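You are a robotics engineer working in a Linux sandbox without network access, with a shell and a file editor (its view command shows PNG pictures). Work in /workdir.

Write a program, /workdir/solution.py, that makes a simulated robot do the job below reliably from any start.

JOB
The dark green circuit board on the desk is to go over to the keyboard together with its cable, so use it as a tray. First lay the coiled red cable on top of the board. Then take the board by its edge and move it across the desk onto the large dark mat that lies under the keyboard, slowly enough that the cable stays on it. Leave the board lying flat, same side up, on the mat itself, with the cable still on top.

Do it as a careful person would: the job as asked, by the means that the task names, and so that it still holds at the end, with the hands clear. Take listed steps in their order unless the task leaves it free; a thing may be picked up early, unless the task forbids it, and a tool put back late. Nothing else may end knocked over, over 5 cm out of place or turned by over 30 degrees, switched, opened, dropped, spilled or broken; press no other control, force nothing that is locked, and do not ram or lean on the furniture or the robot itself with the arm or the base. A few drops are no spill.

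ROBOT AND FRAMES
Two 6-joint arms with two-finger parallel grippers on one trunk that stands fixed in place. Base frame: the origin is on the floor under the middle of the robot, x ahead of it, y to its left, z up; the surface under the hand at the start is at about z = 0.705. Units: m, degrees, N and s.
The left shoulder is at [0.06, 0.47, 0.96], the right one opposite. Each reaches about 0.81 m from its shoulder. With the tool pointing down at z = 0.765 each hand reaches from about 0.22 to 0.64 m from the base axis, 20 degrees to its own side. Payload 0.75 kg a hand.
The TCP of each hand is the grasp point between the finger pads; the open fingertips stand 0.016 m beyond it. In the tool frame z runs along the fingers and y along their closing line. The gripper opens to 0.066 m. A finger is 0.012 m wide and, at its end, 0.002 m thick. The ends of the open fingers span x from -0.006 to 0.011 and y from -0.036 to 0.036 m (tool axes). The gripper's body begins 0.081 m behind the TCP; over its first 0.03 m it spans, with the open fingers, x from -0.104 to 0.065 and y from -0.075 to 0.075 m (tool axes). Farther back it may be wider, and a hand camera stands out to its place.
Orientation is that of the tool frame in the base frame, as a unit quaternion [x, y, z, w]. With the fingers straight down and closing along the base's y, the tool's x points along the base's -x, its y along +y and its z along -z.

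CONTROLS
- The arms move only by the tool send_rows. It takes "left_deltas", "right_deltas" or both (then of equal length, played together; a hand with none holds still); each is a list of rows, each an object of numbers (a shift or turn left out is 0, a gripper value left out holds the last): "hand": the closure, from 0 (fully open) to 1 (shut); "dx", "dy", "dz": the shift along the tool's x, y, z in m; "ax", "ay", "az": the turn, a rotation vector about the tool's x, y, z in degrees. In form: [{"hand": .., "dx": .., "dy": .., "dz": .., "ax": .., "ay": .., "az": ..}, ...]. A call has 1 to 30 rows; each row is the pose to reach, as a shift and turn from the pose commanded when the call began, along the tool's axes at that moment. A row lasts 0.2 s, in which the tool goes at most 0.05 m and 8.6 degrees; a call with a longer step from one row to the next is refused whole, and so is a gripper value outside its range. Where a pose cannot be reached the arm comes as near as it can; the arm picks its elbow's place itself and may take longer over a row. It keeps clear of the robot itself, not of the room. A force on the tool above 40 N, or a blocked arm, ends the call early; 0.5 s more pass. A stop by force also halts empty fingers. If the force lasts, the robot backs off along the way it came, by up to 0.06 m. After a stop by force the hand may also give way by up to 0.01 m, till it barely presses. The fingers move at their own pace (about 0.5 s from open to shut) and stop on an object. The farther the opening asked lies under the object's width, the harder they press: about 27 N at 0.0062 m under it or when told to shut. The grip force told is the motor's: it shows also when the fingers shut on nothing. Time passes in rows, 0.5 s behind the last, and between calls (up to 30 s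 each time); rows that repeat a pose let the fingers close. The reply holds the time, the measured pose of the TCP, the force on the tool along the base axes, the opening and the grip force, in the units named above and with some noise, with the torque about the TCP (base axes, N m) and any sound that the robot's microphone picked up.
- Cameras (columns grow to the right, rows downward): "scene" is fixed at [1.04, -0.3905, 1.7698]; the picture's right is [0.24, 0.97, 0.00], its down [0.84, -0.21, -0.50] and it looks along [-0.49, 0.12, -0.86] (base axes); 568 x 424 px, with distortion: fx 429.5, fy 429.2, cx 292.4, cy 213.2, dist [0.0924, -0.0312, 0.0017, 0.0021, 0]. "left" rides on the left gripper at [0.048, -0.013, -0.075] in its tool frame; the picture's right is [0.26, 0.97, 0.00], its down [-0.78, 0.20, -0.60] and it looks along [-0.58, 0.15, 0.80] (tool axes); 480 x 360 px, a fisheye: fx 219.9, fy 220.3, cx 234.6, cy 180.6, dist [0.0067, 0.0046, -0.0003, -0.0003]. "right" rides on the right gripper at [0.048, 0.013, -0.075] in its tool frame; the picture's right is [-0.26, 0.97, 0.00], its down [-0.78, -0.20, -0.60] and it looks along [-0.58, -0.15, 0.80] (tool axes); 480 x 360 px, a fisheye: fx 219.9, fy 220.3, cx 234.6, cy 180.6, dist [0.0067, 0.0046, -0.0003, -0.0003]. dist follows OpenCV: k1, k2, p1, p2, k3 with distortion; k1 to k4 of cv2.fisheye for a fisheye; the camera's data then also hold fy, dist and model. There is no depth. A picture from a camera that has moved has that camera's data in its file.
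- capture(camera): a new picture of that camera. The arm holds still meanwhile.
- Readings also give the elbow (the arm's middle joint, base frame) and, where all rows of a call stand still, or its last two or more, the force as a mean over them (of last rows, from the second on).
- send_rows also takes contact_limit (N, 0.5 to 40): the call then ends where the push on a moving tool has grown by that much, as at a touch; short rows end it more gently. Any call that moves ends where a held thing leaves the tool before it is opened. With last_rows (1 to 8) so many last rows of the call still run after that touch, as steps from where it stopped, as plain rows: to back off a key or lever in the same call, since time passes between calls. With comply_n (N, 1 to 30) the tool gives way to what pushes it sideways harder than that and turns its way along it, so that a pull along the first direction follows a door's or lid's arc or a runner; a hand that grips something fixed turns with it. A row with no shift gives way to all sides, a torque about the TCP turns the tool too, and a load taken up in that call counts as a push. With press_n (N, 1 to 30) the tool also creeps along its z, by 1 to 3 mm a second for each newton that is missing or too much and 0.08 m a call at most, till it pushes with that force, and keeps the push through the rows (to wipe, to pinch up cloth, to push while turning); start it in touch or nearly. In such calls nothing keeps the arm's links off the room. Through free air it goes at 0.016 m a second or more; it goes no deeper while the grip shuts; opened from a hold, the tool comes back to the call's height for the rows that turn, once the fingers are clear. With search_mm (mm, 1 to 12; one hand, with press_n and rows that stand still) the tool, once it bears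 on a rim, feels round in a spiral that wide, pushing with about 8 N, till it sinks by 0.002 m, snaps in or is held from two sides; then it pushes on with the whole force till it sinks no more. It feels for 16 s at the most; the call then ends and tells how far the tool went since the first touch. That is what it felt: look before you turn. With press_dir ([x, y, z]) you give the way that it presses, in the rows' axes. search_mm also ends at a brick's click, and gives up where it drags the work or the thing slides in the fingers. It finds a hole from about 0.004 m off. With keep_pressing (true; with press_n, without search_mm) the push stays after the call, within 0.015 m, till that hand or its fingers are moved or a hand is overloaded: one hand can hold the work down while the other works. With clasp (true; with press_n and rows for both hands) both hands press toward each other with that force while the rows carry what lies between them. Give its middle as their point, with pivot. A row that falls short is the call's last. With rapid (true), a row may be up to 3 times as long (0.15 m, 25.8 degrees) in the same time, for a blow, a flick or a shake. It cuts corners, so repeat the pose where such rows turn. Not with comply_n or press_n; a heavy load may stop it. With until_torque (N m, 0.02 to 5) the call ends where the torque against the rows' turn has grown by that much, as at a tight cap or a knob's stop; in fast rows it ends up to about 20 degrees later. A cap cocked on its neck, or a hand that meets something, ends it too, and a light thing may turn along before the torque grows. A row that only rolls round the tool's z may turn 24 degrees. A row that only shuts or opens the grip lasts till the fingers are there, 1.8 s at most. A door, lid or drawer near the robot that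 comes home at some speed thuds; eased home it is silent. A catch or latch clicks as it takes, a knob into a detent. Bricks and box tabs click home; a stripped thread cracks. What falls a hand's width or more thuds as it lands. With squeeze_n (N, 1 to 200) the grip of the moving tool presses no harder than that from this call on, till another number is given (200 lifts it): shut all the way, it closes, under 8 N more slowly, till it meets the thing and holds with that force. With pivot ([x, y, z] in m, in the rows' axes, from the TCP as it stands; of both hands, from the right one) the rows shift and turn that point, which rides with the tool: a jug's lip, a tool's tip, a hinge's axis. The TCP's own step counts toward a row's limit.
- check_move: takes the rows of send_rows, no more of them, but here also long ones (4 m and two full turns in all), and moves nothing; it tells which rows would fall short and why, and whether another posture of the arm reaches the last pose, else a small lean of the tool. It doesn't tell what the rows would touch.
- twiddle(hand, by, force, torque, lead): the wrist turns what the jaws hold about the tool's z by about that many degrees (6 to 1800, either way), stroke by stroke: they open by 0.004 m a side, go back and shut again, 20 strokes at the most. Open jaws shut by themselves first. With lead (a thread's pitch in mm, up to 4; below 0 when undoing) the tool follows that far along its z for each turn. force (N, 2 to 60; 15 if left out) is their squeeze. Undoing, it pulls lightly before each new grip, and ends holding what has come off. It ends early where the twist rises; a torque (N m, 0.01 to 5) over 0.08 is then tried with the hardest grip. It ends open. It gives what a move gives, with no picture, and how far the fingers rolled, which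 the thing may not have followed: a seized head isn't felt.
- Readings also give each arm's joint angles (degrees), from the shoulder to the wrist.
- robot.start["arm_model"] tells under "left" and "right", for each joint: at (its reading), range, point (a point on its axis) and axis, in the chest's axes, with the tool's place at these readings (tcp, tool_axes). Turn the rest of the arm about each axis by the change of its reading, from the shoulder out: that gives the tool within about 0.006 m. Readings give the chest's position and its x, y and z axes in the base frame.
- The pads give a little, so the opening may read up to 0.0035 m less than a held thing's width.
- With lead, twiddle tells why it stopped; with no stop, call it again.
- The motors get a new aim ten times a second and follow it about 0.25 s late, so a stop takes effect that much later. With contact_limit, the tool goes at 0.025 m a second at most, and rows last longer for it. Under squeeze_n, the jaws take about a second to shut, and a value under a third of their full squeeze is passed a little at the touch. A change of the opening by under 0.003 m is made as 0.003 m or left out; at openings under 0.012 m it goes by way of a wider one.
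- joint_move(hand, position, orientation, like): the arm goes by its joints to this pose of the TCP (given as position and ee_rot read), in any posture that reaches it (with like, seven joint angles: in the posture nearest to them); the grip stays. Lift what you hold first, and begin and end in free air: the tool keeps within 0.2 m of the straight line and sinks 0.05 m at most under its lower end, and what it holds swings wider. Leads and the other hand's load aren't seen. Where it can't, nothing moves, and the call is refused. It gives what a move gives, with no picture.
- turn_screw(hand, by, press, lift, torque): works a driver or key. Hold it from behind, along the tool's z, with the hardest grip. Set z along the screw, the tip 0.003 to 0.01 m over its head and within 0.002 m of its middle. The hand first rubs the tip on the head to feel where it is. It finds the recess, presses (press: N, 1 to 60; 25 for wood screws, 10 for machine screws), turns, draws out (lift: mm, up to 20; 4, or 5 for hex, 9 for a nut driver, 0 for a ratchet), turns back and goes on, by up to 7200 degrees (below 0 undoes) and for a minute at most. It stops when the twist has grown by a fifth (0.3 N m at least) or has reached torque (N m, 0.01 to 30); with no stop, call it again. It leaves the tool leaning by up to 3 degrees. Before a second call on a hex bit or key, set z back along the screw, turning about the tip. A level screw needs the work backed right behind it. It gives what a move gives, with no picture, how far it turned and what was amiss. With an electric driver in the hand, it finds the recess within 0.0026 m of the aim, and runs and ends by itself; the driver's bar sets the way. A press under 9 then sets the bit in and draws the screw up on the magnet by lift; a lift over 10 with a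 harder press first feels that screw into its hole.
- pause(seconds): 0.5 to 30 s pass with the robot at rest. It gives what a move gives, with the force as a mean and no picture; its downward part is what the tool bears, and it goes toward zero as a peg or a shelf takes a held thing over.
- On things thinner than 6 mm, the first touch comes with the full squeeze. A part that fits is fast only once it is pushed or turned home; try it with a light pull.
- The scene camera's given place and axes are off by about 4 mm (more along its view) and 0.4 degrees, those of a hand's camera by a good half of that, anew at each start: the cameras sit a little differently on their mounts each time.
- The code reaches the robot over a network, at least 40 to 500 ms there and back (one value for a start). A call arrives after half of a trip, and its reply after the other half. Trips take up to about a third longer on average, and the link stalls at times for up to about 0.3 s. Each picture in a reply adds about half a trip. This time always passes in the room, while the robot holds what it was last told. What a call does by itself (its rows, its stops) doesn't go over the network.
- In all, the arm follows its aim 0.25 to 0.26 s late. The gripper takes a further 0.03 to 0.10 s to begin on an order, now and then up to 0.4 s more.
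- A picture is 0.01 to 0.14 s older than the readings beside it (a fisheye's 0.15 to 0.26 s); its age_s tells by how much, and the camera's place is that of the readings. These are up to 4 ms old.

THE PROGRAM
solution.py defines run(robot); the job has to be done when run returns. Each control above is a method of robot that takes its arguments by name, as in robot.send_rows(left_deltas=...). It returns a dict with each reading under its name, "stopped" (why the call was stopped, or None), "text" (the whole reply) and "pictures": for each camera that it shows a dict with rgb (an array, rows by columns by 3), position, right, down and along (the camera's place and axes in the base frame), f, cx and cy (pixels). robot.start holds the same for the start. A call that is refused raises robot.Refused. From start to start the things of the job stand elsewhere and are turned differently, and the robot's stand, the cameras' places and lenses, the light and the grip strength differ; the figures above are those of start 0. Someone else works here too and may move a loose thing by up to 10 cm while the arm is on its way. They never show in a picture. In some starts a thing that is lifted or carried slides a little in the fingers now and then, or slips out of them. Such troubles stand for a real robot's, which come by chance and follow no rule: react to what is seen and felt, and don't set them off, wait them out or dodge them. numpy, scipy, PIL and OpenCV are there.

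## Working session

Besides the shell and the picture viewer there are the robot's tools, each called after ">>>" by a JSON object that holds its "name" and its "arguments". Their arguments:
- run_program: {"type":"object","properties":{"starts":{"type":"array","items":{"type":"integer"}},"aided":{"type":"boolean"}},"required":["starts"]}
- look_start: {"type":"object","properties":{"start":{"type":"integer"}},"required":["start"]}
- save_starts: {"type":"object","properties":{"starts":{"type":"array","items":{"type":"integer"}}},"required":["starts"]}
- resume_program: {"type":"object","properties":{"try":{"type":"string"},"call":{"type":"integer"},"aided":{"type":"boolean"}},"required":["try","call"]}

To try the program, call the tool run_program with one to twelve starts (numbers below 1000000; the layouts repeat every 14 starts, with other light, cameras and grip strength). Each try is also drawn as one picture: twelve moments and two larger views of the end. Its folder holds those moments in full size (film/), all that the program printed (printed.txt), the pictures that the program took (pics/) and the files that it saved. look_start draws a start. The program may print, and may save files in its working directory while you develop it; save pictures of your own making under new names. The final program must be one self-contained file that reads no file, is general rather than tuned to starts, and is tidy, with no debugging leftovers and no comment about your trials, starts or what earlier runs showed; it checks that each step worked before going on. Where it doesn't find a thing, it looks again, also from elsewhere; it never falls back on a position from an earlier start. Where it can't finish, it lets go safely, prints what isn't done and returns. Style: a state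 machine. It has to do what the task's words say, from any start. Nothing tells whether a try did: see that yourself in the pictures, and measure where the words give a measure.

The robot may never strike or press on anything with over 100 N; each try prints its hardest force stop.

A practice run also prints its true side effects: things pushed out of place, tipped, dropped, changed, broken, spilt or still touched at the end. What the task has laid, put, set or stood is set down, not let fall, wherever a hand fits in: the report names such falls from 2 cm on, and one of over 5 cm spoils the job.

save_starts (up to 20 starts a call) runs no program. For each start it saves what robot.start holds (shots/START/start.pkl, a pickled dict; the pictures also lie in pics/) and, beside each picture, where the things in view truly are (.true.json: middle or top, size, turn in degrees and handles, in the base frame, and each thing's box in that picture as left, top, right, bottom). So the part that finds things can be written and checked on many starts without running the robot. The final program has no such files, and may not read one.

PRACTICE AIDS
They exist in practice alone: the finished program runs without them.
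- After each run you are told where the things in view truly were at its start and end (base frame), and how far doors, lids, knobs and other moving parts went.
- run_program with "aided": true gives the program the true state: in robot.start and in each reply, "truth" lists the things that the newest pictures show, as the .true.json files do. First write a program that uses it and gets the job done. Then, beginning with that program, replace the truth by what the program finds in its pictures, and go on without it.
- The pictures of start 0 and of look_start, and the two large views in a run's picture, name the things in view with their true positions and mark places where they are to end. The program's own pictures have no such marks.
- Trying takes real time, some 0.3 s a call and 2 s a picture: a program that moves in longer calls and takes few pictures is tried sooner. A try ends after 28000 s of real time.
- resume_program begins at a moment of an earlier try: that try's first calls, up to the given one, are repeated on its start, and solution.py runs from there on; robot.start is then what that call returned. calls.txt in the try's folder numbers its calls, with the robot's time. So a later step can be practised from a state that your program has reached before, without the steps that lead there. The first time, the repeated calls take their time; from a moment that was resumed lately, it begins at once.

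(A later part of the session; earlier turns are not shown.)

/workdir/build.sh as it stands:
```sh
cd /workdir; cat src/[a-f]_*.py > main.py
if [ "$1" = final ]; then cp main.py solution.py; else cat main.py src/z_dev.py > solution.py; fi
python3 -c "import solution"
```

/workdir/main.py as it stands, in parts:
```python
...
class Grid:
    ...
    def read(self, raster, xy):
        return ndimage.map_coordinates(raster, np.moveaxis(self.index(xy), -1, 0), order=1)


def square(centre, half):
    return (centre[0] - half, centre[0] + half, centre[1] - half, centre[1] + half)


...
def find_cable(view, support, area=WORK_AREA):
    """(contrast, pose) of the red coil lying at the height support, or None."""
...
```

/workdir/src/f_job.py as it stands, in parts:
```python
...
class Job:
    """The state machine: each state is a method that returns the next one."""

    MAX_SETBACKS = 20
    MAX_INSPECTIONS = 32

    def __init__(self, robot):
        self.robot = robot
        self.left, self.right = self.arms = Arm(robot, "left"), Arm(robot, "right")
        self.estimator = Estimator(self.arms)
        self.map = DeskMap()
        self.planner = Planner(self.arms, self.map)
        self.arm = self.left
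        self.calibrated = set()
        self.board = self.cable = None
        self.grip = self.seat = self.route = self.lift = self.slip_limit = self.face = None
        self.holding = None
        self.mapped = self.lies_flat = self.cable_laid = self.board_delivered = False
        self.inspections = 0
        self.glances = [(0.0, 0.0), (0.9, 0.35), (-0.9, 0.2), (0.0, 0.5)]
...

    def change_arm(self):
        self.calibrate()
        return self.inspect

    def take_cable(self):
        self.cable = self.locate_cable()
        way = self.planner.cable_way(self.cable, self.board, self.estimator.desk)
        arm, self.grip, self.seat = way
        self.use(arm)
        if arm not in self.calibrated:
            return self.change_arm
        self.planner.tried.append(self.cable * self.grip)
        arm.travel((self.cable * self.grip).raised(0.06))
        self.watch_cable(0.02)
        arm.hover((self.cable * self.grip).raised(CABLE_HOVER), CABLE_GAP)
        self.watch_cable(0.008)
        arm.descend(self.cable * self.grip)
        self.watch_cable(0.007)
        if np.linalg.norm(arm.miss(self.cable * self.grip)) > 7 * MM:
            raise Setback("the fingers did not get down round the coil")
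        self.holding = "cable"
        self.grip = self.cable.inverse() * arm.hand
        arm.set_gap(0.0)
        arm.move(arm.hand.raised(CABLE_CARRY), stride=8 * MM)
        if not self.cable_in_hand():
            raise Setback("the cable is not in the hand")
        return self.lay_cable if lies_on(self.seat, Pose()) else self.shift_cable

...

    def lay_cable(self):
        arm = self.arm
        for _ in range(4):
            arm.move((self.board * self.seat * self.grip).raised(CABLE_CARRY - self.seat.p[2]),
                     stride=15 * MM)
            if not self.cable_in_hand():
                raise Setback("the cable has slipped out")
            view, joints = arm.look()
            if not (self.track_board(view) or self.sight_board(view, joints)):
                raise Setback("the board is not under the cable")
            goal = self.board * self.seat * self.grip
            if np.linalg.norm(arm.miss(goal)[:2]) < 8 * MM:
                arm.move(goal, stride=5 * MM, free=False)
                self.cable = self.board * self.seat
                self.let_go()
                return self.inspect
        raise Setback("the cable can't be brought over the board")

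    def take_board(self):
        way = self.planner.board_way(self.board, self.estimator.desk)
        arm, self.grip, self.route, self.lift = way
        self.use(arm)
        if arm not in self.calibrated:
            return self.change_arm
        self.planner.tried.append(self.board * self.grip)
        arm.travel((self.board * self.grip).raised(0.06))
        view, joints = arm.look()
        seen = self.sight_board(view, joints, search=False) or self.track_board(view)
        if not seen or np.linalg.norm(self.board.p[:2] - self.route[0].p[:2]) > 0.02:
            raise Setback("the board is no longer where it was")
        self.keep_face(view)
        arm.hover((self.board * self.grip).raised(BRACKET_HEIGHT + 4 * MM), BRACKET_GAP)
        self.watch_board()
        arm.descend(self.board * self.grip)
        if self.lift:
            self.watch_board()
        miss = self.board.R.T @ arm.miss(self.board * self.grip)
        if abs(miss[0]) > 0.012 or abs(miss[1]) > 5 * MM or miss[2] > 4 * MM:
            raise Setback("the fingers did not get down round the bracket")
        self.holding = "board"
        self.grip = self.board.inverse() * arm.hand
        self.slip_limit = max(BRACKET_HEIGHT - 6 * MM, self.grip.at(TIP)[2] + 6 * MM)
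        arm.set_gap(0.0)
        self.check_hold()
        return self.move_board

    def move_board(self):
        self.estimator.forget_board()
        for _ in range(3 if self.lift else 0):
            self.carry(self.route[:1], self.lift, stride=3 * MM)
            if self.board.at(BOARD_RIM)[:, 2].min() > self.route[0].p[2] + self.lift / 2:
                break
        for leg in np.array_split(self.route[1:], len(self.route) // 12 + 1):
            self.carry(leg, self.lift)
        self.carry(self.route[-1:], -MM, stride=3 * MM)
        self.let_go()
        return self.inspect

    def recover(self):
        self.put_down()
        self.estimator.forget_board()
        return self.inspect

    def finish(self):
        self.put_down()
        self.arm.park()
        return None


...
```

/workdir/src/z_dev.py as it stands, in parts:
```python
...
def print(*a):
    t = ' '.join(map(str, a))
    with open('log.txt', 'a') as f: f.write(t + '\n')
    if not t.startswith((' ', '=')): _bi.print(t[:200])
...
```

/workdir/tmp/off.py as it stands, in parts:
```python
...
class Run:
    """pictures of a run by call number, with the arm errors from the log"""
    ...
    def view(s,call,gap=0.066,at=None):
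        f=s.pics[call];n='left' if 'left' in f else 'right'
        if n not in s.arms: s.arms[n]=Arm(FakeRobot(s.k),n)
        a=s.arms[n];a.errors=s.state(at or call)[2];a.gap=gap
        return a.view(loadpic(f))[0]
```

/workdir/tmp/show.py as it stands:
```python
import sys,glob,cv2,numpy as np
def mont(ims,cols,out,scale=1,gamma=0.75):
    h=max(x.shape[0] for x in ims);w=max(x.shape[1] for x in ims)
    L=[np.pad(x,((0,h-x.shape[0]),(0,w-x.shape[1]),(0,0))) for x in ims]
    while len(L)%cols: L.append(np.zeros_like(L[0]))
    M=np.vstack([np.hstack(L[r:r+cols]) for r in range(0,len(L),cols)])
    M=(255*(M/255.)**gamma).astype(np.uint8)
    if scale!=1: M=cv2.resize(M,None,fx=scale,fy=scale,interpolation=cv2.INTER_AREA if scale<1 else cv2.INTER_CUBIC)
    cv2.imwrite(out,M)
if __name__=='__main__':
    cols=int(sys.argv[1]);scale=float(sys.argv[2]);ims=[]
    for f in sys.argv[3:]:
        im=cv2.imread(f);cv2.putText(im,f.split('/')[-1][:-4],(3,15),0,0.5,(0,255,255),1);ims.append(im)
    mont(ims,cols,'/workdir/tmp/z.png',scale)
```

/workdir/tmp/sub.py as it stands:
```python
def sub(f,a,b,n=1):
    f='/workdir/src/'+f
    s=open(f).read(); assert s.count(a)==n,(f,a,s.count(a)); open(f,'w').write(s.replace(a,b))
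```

>>> {"name": "run_program", "arguments": {"starts": [0,1,2,3,4], "aided": true}}

```text
start 0: the program ran to its end; ended at 153 s after 79 calls; force stops 0; side effects: none; picture: runs/018_start0/film.png
truly, at the start (base frame, m): coiled cable middle [0.401, 0.077, 0.712], turned -142.0 degrees; sound card middle [0.429, 0.242, 0.714], turned -76.0 degrees; desk pad middle [0.417, -0.41, 0.696], turned -90.0 degrees; control key middle [0.486, -0.269, 0.726], slid to -0.0 (shut 0.0, open 0.004); function key middle [0.469, -0.289, 0.726], slid to -0.0 (shut 0.0, open 0.004); alt key middle [0.454, -0.308, 0.726], slid to -0.0 (shut 0.0, open 0.004); shift key middle [0.496, -0.287, 0.727], slid to -0.0 (shut 0.0, open 0.004); letter z key middle [0.476, -0.311, 0.727], slid to -0.0 (shut 0.0, open 0.004); letter x key middle [0.464, -0.325, 0.727], slid to -0.0 (shut 0.0, open 0.004); caps lock key middle [0.514, -0.296, 0.728], slid to -0.0 (shut 0.0, open 0.004); letter c key middle [0.452, -0.34, 0.727], slid to -0.0 (shut 0.0, open 0.004); letter a key middle [0.497, -0.316, 0.728], slid to -0.0 (shut 0.0, open 0.004); letter s key middle [0.485, -0.33, 0.728], slid to -0.0 (shut 0.0, open 0.004); letter v key middle [0.44, -0.354, 0.727], slid to -0.0 (shut 0.0, open 0.004); space key middle [0.404, -0.367, 0.726], slid to -0.0 (shut 0.0, open 0.004); letter d key middle [0.472, -0.345, 0.728], slid to -0.0 (shut 0.0, open 0.004)
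truly, at the end (base frame, m): coiled cable middle [0.38, 0.084, 0.717], turned 92.0 degrees; sound card middle [0.379, 0.078, 0.714], turned -179.0 degrees; desk pad middle [0.417, -0.41, 0.696], turned -90.0 degrees; space key middle [0.404, -0.367, 0.726], slid to -0.0 (shut 0.0, open 0.004); second alt key middle [0.353, -0.427, 0.726], slid to -0.0 (shut 0.0, open 0.004); comma key middle [0.391, -0.412, 0.727], slid to -0.0 (shut 0.0, open 0.004); letter m key middle [0.403, -0.398, 0.727], slid to -0.0 (shut 0.0, open 0.004); dot key middle [0.378, -0.427, 0.727], slid to -0.0 (shut 0.0, open 0.004); letter n key middle [0.415, -0.383, 0.727], slid to -0.0 (shut 0.0, open 0.004); slash key middle [0.366, -0.441, 0.727], slid to -0.0 (shut 0.0, open 0.004); menu key middle [0.338, -0.446, 0.726], slid to -0.0 (shut 0.0, open 0.004); letter b key middle [0.427, -0.369, 0.727], slid to -0.0 (shut 0.0, open 0.004); letter k key middle [0.411, -0.417, 0.728], slid to -0.0 (shut 0.0, open 0.004); letter l key middle [0.399, -0.432, 0.728], slid to -0.0 (shut 0.0, open 0.004); letter j key middle [0.423, -0.403, 0.728], slid to -0.0 (shut 0.0, open 0.004); semicolon key middle [0.387, -0.446, 0.728], slid to -0.0 (shut 0.0, open 0.004)
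truly, parts that move: control key slides from 0 (shut) to 4 (open) mm: -0 at the start, -0 to -0 on the way, -0 at the end; function key slides from 0 (shut) to 4 (open) mm: -0 at the start, -0 to -0 on the way, -0 at the end; alt key slides from 0 (shut) to 4 (open) mm: -0 at the start, -0 to -0 on the way, -0 at the end; shift key slides from 0 (shut) to 4 (open) mm: -0 at the start, -0 to -0 on the way, -0 at the end; letter z key slides from 0 (shut) to 4 (open) mm: -0 at the start, -0 to -0 on the way, -0 at the end; letter x key slides from 0 (shut) to 4 (open) mm: -0 at the start, -0 to -0 on the way, -0 at the end; caps lock key slides from 0 (shut) to 4 (open) mm: -0 at the start, -0 to -0 on the way, -0 at the end; letter c key slides from 0 (shut) to 4 (open) mm: -0 at the start, -0 to -0 on the way, -0 at the end
lay_cable: forced drop at 55 0
Not done: the board was not seen lying flat on the mat.
end board (371.9 77.4 704.4 yaw -179.8 tilt 0.0) margins -208 221

start 1: the program ran to its end; ended at 139 s after 76 calls; force stops 0; side effects: none; picture: runs/018_start1/film.png
truly, at the start (base frame, m): coiled cable middle [0.42, 0.055, 0.712], turned -90.0 degrees; sound card middle [0.403, 0.235, 0.714], turned 135.0 degrees; desk pad middle [0.417, -0.41, 0.696], turned -90.0 degrees; control key middle [0.486, -0.269, 0.726], slid to -0.0 (shut 0.0, open 0.004); function key middle [0.469, -0.289, 0.726], slid to -0.0 (shut 0.0, open 0.004); alt key middle [0.454, -0.308, 0.726], slid to -0.0 (shut 0.0, open 0.004); shift key middle [0.496, -0.287, 0.727], slid to -0.0 (shut 0.0, open 0.004); letter z key middle [0.476, -0.311, 0.727], slid to -0.0 (shut 0.0, open 0.004); letter x key middle [0.464, -0.325, 0.727], slid to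 -0.0 (shut 0.0, open 0.004); caps lock key middle [0.514, -0.296, 0.728], slid to -0.0 (shut 0.0, open 0.004); letter c key middle [0.452, -0.34, 0.727], slid to -0.0 (shut 0.0, open 0.004); letter a key middle [0.497, -0.316, 0.728], slid to -0.0 (shut 0.0, open 0.004); letter s key middle [0.485, -0.33, 0.728], slid to -0.0 (shut 0.0, open 0.004); letter v key middle [0.44, -0.354, 0.727], slid to -0.0 (shut 0.0, open 0.004); space key middle [0.404, -0.367, 0.726], slid to -0.0 (shut 0.0, open 0.004); letter d key middle [0.472, -0.345, 0.728], slid to -0.0 (shut 0.0, open 0.004)
truly, at the end (base frame, m): coiled cable middle [0.414, 0.001, 0.718], turned 11.0 degrees; sound card middle [0.408, -0.002, 0.715], turned 89.0 degrees; desk pad middle [0.417, -0.41, 0.696], turned -90.0 degrees; space key middle [0.404, -0.367, 0.726], slid to -0.0 (shut 0.0, open 0.004); second alt key middle [0.353, -0.427, 0.726], slid to -0.0 (shut 0.0, open 0.004); comma key middle [0.391, -0.412, 0.727], slid to -0.0 (shut 0.0, open 0.004); letter m key middle [0.403, -0.398, 0.727], slid to -0.0 (shut 0.0, open 0.004); dot key middle [0.378, -0.427, 0.727], slid to -0.0 (shut 0.0, open 0.004); letter n key middle [0.415, -0.383, 0.727], slid to -0.0 (shut 0.0, open 0.004); slash key middle [0.366, -0.441, 0.727], slid to -0.0 (shut 0.0, open 0.004); menu key middle [0.338, -0.446, 0.726], slid to -0.0 (shut 0.0, open 0.004); letter k key middle [0.411, -0.417, 0.728], slid to -0.0 (shut 0.0, open 0.004); letter b key middle [0.427, -0.369, 0.727], slid to -0.0 (shut 0.0, open 0.004); letter l key middle [0.399, -0.432, 0.728], slid to -0.0 (shut 0.0, open 0.004); letter j key middle [0.423, -0.403, 0.728], slid to -0.0 (shut 0.0, open 0.004); semicolon key middle [0.387, -0.446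, 0.728], slid to -0.0 (shut 0.0, open 0.004)
truly, parts that move: control key slides from 0 (shut) to 4 (open) mm: -0 at the start, -0 to -0 on the way, -0 at the end; function key slides from 0 (shut) to 4 (open) mm: -0 at the start, -0 to -0 on the way, -0 at the end; alt key slides from 0 (shut) to 4 (open) mm: -0 at the start, -0 to -0 on the way, -0 at the end; shift key slides from 0 (shut) to 4 (open) mm: -0 at the start, -0 to -0 on the way, -0 at the end; letter z key slides from 0 (shut) to 4 (open) mm: -0 at the start, -0 to -0 on the way, -0 at the end; letter x key slides from 0 (shut) to 4 (open) mm: -0 at the start, -0 to -0 on the way, -0 at the end; caps lock key slides from 0 (shut) to 4 (open) mm: -0 at the start, -0 to -0 on the way, -0 at the end; letter c key slides from 0 (shut) to 4 (open) mm: -0 at the start, -0 to -0 on the way, -0 at the end
lay_cable: forced drop at 0 70
Not done: the board was not seen lying flat on the mat.
end board (416.3 -0.6 706.0 yaw 89.7 tilt 0.9) margins -110 163

start 2: the program ran to its end; ended at 180 s after 95 calls; force stops 0; side effects: none; picture: runs/018_start2/film.png
truly, at the start (base frame, m): coiled cable middle [0.437, 0.118, 0.712], turned -67.0 degrees; sound card middle [0.491, 0.32, 0.714], turned -114.0 degrees; desk pad middle [0.417, -0.36, 0.696], turned -90.0 degrees; control key middle [0.486, -0.219, 0.726], slid to -0.0 (shut 0.0, open 0.004); function key middle [0.47, -0.239, 0.726], slid to -0.0 (shut 0.0, open 0.004); alt key middle [0.454, -0.258, 0.726], slid to -0.0 (shut 0.0, open 0.004); shift key middle [0.496, -0.237, 0.727], slid to -0.0 (shut 0.0, open 0.004); letter z key middle [0.476, -0.261, 0.727], slid to -0.0 (shut 0.0, open 0.004); letter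 x key middle [0.464, -0.275, 0.727], slid to -0.0 (shut 0.0, open 0.004); caps lock key middle [0.514, -0.246, 0.728], slid to -0.0 (shut 0.0, open 0.004); letter a key middle [0.497, -0.266, 0.728], slid to -0.0 (shut 0.0, open 0.004); letter c key middle [0.452, -0.29, 0.727], slid to -0.0 (shut 0.0, open 0.004); letter s key middle [0.485, -0.28, 0.728], slid to -0.0 (shut 0.0, open 0.004); tab key middle [0.53, -0.256, 0.729], slid to -0.0 (shut 0.0, open 0.004); letter v key middle [0.44, -0.304, 0.727], slid to -0.0 (shut 0.0, open 0.004); letter d key middle [0.472, -0.295, 0.728], slid to -0.0 (shut 0.0, open 0.004)
truly, at the end (base frame, m): coiled cable middle [0.414, -0.088, 0.719], turned -16.0 degrees; sound card middle [0.409, -0.086, 0.716], turned 91.0 degrees; desk pad middle [0.417, -0.36, 0.696], turned -90.0 degrees; second alt key middle [0.353, -0.377, 0.726], slid to -0.0 (shut 0.0, open 0.004); menu key middle [0.338, -0.396, 0.726], slid to -0.0 (shut 0.0, open 0.004); slash key middle [0.366, -0.391, 0.727], slid to -0.0 (shut 0.0, open 0.004); dot key middle [0.378, -0.377, 0.727], slid to -0.0 (shut 0.0, open 0.004); comma key middle [0.391, -0.362, 0.727], slid to -0.0 (shut 0.0, open 0.004); semicolon key middle [0.387, -0.396, 0.728], slid to -0.0 (shut 0.0, open 0.004); second shift key middle [0.343, -0.419, 0.727], slid to -0.0 (shut 0.0, open 0.004); quote key middle [0.375, -0.411, 0.728], slid to -0.0 (shut 0.0, open 0.004); second control key middle [0.321, -0.416, 0.726], slid to -0.0 (shut 0.0, open 0.004); letter l key middle [0.399, -0.382, 0.728], slid to -0.0 (shut 0.0, open 0.004); letter m key middle [0.403, -0.348, 0.727], slid to -0.0 (shut 0.0, open 0.004); letter k key middle [0.411, -0.367, 0.728], slid to -0.0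 (shut 0.0, open 0.004); enter key middle [0.355, -0.435, 0.728], slid to -0.0 (shut 0.0, open 0.004)
truly, parts that move: control key slides from 0 (shut) to 4 (open) mm: -0 at the start, -0 to -0 on the way, -0 at the end; function key slides from 0 (shut) to 4 (open) mm: -0 at the start, -0 to -0 on the way, -0 at the end; alt key slides from 0 (shut) to 4 (open) mm: -0 at the start, -0 to -0 on the way, -0 at the end; shift key slides from 0 (shut) to 4 (open) mm: -0 at the start, -0 to -0 on the way, -0 at the end; letter z key slides from 0 (shut) to 4 (open) mm: -0 at the start, -0 to -0 on the way, -0 at the end; letter x key slides from 0 (shut) to 4 (open) mm: -0 at the start, -0 to -0 on the way, -0 at the end; caps lock key slides from 0 (shut) to 4 (open) mm: -0 at the start, -0 to -0 on the way, -0 at the end; letter a key slides from 0 (shut) to 4 (open) mm: -0 at the start, -0 to -0 on the way, -0 at the end
take_cable: the cable is no longer where it was
lay_cable: forced drop at -50 60
Done: the board lies on the mat with the cable on top.
end board (405.3 -98.5 705.3 yaw 89.4 tilt 0.2) margins 29 25

start 3: the program ran to its end; ended at 151 s after 79 calls; force stops 0; side effects: none; picture: runs/018_start3/film.png
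truly, at the start (base frame, m): coiled cable middle [0.381, 0.166, 0.712], turned 11.0 degrees; sound card middle [0.478, 0.342, 0.714], turned 77.0 degrees; desk pad middle [0.367, -0.31, 0.696], turned -90.0 degrees; control key middle [0.436, -0.169, 0.726], slid to -0.0 (shut 0.0, open 0.004); function key middle [0.42, -0.189, 0.726], slid to -0.0 (shut 0.0, open 0.004); alt key middle [0.404, -0.208, 0.726], slid to -0.0 (shut 0.0, open 0.004); shift key middle [0.446, -0.187, 0.727], slid to -0.0 (shut 0.0, open 0.004); letter z key middle [0.426, -0.211, 0.727], slid to -0.0 (shut 0.0, open 0.004); caps lock key middle [0.464, -0.196, 0.728], slid to -0.0 (shut 0.0, open 0.004); letter x key middle [0.414, -0.225, 0.727], slid to -0.0 (shut 0.0, open 0.004); letter a key middle [0.447, -0.216, 0.728], slid to -0.0 (shut 0.0, open 0.004); letter c key middle [0.402, -0.24, 0.727], slid to -0.0 (shut 0.0, open 0.004); letter s key middle [0.435, -0.23, 0.728], slid to -0.0 (shut 0.0, open 0.004); tab key middle [0.48, -0.206, 0.729], slid to -0.0 (shut 0.0, open 0.004); letter d key middle [0.423, -0.245, 0.728], slid to -0.0 (shut 0.0, open 0.004); letter v key middle [0.39, -0.254, 0.727], slid to -0.0 (shut 0.0, open 0.004)
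truly, at the end (base frame, m): coiled cable middle [0.444, -0.036, 0.718], turned 0.0 degrees; sound card middle [0.432, -0.032, 0.716], turned 89.0 degrees; desk pad middle [0.367, -0.31, 0.696], turned -90.0 degrees; open bracket key middle [0.342, -0.369, 0.729], slid to -0.0 (shut 0.0, open 0.004); letter p key middle [0.354, -0.355, 0.729], slid to -0.0 (shut 0.0, open 0.004); minus key middle [0.363, -0.374, 0.73], slid to -0.0 (shut 0.0, open 0.004); quote key middle [0.325, -0.361, 0.728], slid to -0.0 (shut 0.0, open 0.004); semicolon key middle [0.337, -0.346, 0.728], slid to -0.0 (shut 0.0, open 0.004); equals key middle [0.35, -0.389, 0.73], slid to -0.0 (shut 0.0, open 0.004); close bracket key middle [0.33, -0.384, 0.729], slid to -0.0 (shut 0.0, open 0.004); zero key middle [0.375, -0.36, 0.73], slid to -0.0 (shut 0.0, open 0.004); letter o key middle [0.367, -0.34, 0.729], slid to -0.0 (shut 0.0, open 0.004); letter l key middle [0.349, -0.332, 0.728], slid to -0.0 (shut 0.0, open 0.004); slash key middle [0.316, -0.341, 0.727], slid to -0.0 (shut 0.0, open 0.004); function nine key middle [0.379, -0.389, 0.731], slid to -0.0 (shut 0.0, open 0.004); function ten key middle [0.367, -0.403, 0.731], slid to -0.0 (shut 0.0, open 0.004)
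truly, parts that move: control key slides from 0 (shut) to 4 (open) mm: -0 at the start, -0 to -0 on the way, -0 at the end; function key slides from 0 (shut) to 4 (open) mm: -0 at the start, -0 to -0 on the way, -0 at the end; alt key slides from 0 (shut) to 4 (open) mm: -0 at the start, -0 to -0 on the way, -0 at the end; shift key slides from 0 (shut) to 4 (open) mm: -0 at the start, -0 to -0 on the way, -0 at the end; letter z key slides from 0 (shut) to 4 (open) mm: -0 at the start, -0 to -0 on the way, -0 at the end; caps lock key slides from 0 (shut) to 4 (open) mm: -0 at the start, -0 to -0 on the way, -0 at the end; letter x key slides from 0 (shut) to 4 (open) mm: -0 at the start, -0 to -0 on the way, -0 at the end; letter a key slides from 0 (shut) to 4 (open) mm: -0 at the start, -0 to -0 on the way, -0 at the end
lay_cable: forced drop at 0 -80
Done: the board lies on the mat with the cable on top.
end board (431.8 -21.2 707.6 yaw 90.0 tilt 0.1) margins 27 29

start 4: the program ran to its end; ended at 203 s after 93 calls; force stops 0; side effects: none; picture: runs/018_start4/film.png
truly, at the start (base frame, m): coiled cable middle [0.417, 0.083, 0.712], turned -18.0 degrees; sound card middle [0.537, 0.245, 0.714], turned 178.0 degrees; desk pad middle [0.417, -0.41, 0.696], turned -90.0 degrees; control key middle [0.486, -0.269, 0.726], slid to -0.0 (shut 0.0, open 0.004); function key middle [0.469, -0.289, 0.726], slid to -0.0 (shut 0.0, open 0.004); shift key middle [0.496, -0.287, 0.727], slid to -0.0 (shut 0.0, open 0.004); alt key middle [0.454, -0.308, 0.726], slid to -0.0 (shut 0.0, open 0.004); letter z key middle [0.476, -0.311, 0.727], slid to -0.0 (shut 0.0, open 0.004); caps lock key middle [0.514, -0.296, 0.728], slid to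 -0.0 (shut 0.0, open 0.004); letter x key middle [0.464, -0.325, 0.727], slid to -0.0 (shut 0.0, open 0.004); letter a key middle [0.497, -0.316, 0.728], slid to -0.0 (shut 0.0, open 0.004); tab key middle [0.53, -0.306, 0.729], slid to -0.0 (shut 0.0, open 0.004); letter s key middle [0.485, -0.33, 0.728], slid to -0.0 (shut 0.0, open 0.004); letter c key middle [0.452, -0.34, 0.727], slid to -0.0 (shut 0.0, open 0.004); letter q key middle [0.515, -0.324, 0.729], slid to -0.0 (shut 0.0, open 0.004); letter d key middle [0.472, -0.345, 0.728], slid to -0.0 (shut 0.0, open 0.004)
truly, at the end (base frame, m): coiled cable middle [0.419, -0.033, 0.718], turned -2.0 degrees; sound card middle [0.408, -0.03, 0.716], turned 89.0 degrees; desk pad middle [0.417, -0.41, 0.696], turned -90.0 degrees; second alt key middle [0.353, -0.427, 0.726], slid to -0.0 (shut 0.0, open 0.004); space key middle [0.404, -0.367, 0.726], slid to -0.0 (shut 0.0, open 0.004); comma key middle [0.391, -0.412, 0.727], slid to -0.0 (shut 0.0, open 0.004); letter m key middle [0.403, -0.398, 0.727], slid to -0.0 (shut 0.0, open 0.004); dot key middle [0.378, -0.427, 0.727], slid to -0.0 (shut 0.0, open 0.004); letter n key middle [0.415, -0.383, 0.727], slid to -0.0 (shut 0.0, open 0.004); slash key middle [0.366, -0.441, 0.727], slid to -0.0 (shut 0.0, open 0.004); menu key middle [0.338, -0.446, 0.726], slid to -0.0 (shut 0.0, open 0.004); letter k key middle [0.411, -0.417, 0.728], slid to -0.0 (shut 0.0, open 0.004); letter l key middle [0.399, -0.432, 0.728], slid to -0.0 (shut 0.0, open 0.004); letter b key middle [0.427, -0.369, 0.727], slid to -0.0 (shut 0.0, open 0.004); letter j key middle [0.423, -0.403, 0.728], slid to -0.0 (shut 0.0, open 0.004); semicolon key middle [0.387, -0.446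, 0.728], slid to -0.0 (shut 0.0, open 0.004)
truly, parts that move: control key slides from 0 (shut) to 4 (open) mm: -0 at the start, -0 to -0 on the way, -0 at the end; function key slides from 0 (shut) to 4 (open) mm: -0 at the start, -0 to -0 on the way, -0 at the end; shift key slides from 0 (shut) to 4 (open) mm: -0 at the start, -0 to -0 on the way, -0 at the end; alt key slides from 0 (shut) to 4 (open) mm: -0 at the start, -0 to -0 on the way, -0 at the end; letter z key slides from 0 (shut) to 4 (open) mm: -0 at the start, -0 to -0 on the way, -0 at the end; caps lock key slides from 0 (shut) to 4 (open) mm: -0 at the start, -0 to -0 on the way, -0 at the end; letter x key slides from 0 (shut) to 4 (open) mm: -0 at the start, -0 to -0 on the way, -0 at the end; letter a key slides from 0 (shut) to 4 (open) mm: -0 at the start, -0 to -0 on the way, -0 at the end
take_cable: the cable is no longer where it was
lay_cable: forced drop at 0 42
Not done: the board was not seen lying flat on the mat.
end board (424.0 -26.9 706.9 yaw 89.7 tilt 0.9) margins -80 125
```

```bash
cd /workdir && cp tmp/z_dev_base.py src/z_dev.py && sh build.sh && for k in 0 1 2 3 4; do echo "--- $k"; sed -n '/forced drop/,/== take_board/p' runs/018_start$k/log.txt | sed 's/desk [0-9.]* \[[^]]*\] \[[^]]*\]//; s/ rot \[[^]]*\]//' | grep -v "^==" | awk '/ board /{sub(/.*T:/,"T:");print;next} /gap 0.0 ->/{print prev2; print $1,$2,$3,$4,$5} {prev2=prev; prev=$0}' | cut -c1-140; done
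```

```text
--- 0
T:c 431,178,714 y-162 t5 s 429,242,714 y-76 t0
   41 l to (439.8 155.6 726.3 yaw -11.0 tilt 0.0) miss [ 0.6 -0.  -1.1] F [-11   9   7] gap 28.1
43 gap 0.0 -> 11.5
T:c 424,242,717 y-164 t0 s 429,242,714 y-76 t0
--- 1
T:c 376,203,724 y46 t8 s 403,235,714 y135 t0
   41 l to (367.0 218.6 727.4 yaw 22.1 tilt 0.0) miss [ 0.2 -0.8  0.2] F [-8  6  7] gap 28.1
43 gap 0.0 -> 9.2
T:c 406,242,717 y57 t0 s 403,235,714 y135 t0
--- 2
T:c 541,344,723 y162 t9 s 491,320,714 y-114 t0
   51 l to (562.3 296.1 726.6 yaw -27.4 tilt 0.0) miss [-1.5 -0.2 -0.9] F [-16   6   6] gap 28.1
53 gap 0.0 -> 9.4
T:c 488,323,717 y139 t0 s 491,319,714 y-114 t0
--- 3
T:c 581,307,715 y-7 t4 s 478,342,714 y77 t0
   42 l to (570.6 347.9 722.9 yaw -29.9 tilt 0.0) miss [ 2.3 -0.   0.6] F [17 -4 -4] gap 28.1
44 gap 0.0 -> 11.0
T:c 490,335,717 y-12 t3 s 478,342,714 y77 t0
--- 4
T:c 538,221,717 y80 t0 s 537,245,714 y178 t0
   54 l to (525.0 191.2 727.5 yaw -63.1 tilt 0.0) miss [-0.1  0.5 -1.1] F [-19  10   5] gap 27.9
56 gap 0.0 -> 9.3
T:c 539,255,717 y86 t0 s 537,245,714 y178 t0
```

```bash
cd /workdir && echo "map fails:" $(grep -l "map False" runs/01[5-8]*/log.txt); echo "board unseen:"; grep -c " board .* False [TF]" runs/01[5-8]*/log.txt | grep -v ":0"; echo "not flat:"; grep -c " board .*True False" runs/01[5-8]*/log.txt | grep -v ":0"; echo "watch false:"; grep -c "watch False\|inhand False" runs/01[5-8]*/log.txt | grep -v ":0"; cat > tmp/c1.py <<'EOF'
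exec(open('/workdir/tmp/off.py').read())
out=[]
for d in sorted(glob.glob('/workdir/runs/01[5-7]*')):
    r=Run(os.path.basename(d));cs=[]
    for i,l in enumerate(r.log):
        m=re.match(r'\s+(\d+) cable \((\S+) (\S+) (\S+) ',l)
        if m and ' board ' in r.log[i-1]:
            c=int(m[1]);v=r.view(c);f=find_cable(v,float(m[4])/1000,square(np.array([float(m[2]),float(m[3])])/1000,.08))
            cs.append(f[0] if f else 0)
    out.append('%d:%.2f'%(r.k,min(cs)))
print(' '.join(out))
EOF
python3 tmp/c1.py
```

```text
map fails:
board unseen:
not flat:
watch false:
14:0.51 15:0.51 16:0.51 18:0.52 19:0.48 20:0.49 21:0.46 22:0.50 23:0.49 24:0.51 25:0.52 26:0.50 27:0.50 33:0.49 28:0.50 29:0.51 30:0.50 31:0.52 32:0.52 34:0.50 39:0.50
```

```bash
cd /workdir && python3 - <<'EOF'
exec(open('/workdir/tmp/sub.py').read())
sub('f_job.py','''    """The state machine: each state is a method that returns the next one."""
''','''    """The state machine: each state is a method that returns the next one.

    survey -> inspect
    inspect -> take_cable -> lay_cable or shift_cable -> inspect   (cable not on the board)
    inspect -> take_board -> move_board -> inspect                 (board not on the mat)
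    inspect -> finish                                              (both seen in place)

    change_arm calibrates an arm when it is first needed. A setback in any state leads
    through recover back to inspect, and too many of them lead to finish.
    """
''')
sub('f_job.py','''    def change_arm(self):
''','''    def change_arm(self):
        """Calibrate the arm that takes over."""
''')
sub('f_job.py','''    def take_cable(self):
''','''    def take_cable(self):
        """Pinch the coil's wall and lift it, with a look at each stage of the way down."""
''')
sub('f_job.py','''    def lay_cable(self):
''','''    def lay_cable(self):
        """Bring the cable over its seat on the board and set it down there."""
''')
sub('f_job.py','''    def take_board(self):
''','''    def take_board(self):
        """Plan the board's next leg and grip the bracket along its edge."""
''')
sub('f_job.py','''    def move_board(self):
''','''    def move_board(self):
        """Carry the board low and slowly, watching how it sits in the fingers, and set it down."""
''')
sub('f_job.py','''    def recover(self):
''','''    def recover(self):
        """Free the hand, so that things can be looked at afresh."""
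''')
sub('f_job.py','''    def finish(self):
''','''    def finish(self):
        """Take the hand clear of the work."""
''')
EOF
sh build.sh final && awk 'length>100{print FNR": "length}' solution.py; grep -n "open(\|pickle\|truth\|imwrite\|import \|print(" solution.py; grep -n -i "start\b\|trial\|run " solution.py | grep '#\|"""'; wc -l solution.py; md5sum solution.py
```

```text
6:import itertools
8:import cv2
9:import numpy as np
10:from scipy import ndimage
11:from scipy.optimize import least_squares
12:from scipy.spatial.transform import Rotation
1118:                print(f"{state.__name__}: {trouble}")
1124:            print("Not done: the cable was not seen lying on the board.")
1126:            print("Not done: the board was not seen lying flat on the mat.")
1128:            print("Done: the board lies on the mat with the cable on top.")
137:    """The pose part of the way from start to goal, swinging about the vertical by swing."""
144:    """A raster on the plane z = 0 of a frame; rows run along x and columns along y."""
668:        """Poses, one for each row, on the straight way from start to goal."""
1478 solution.py
3a1aa73e0428290320fe0241f9c92e7d  solution.py
```

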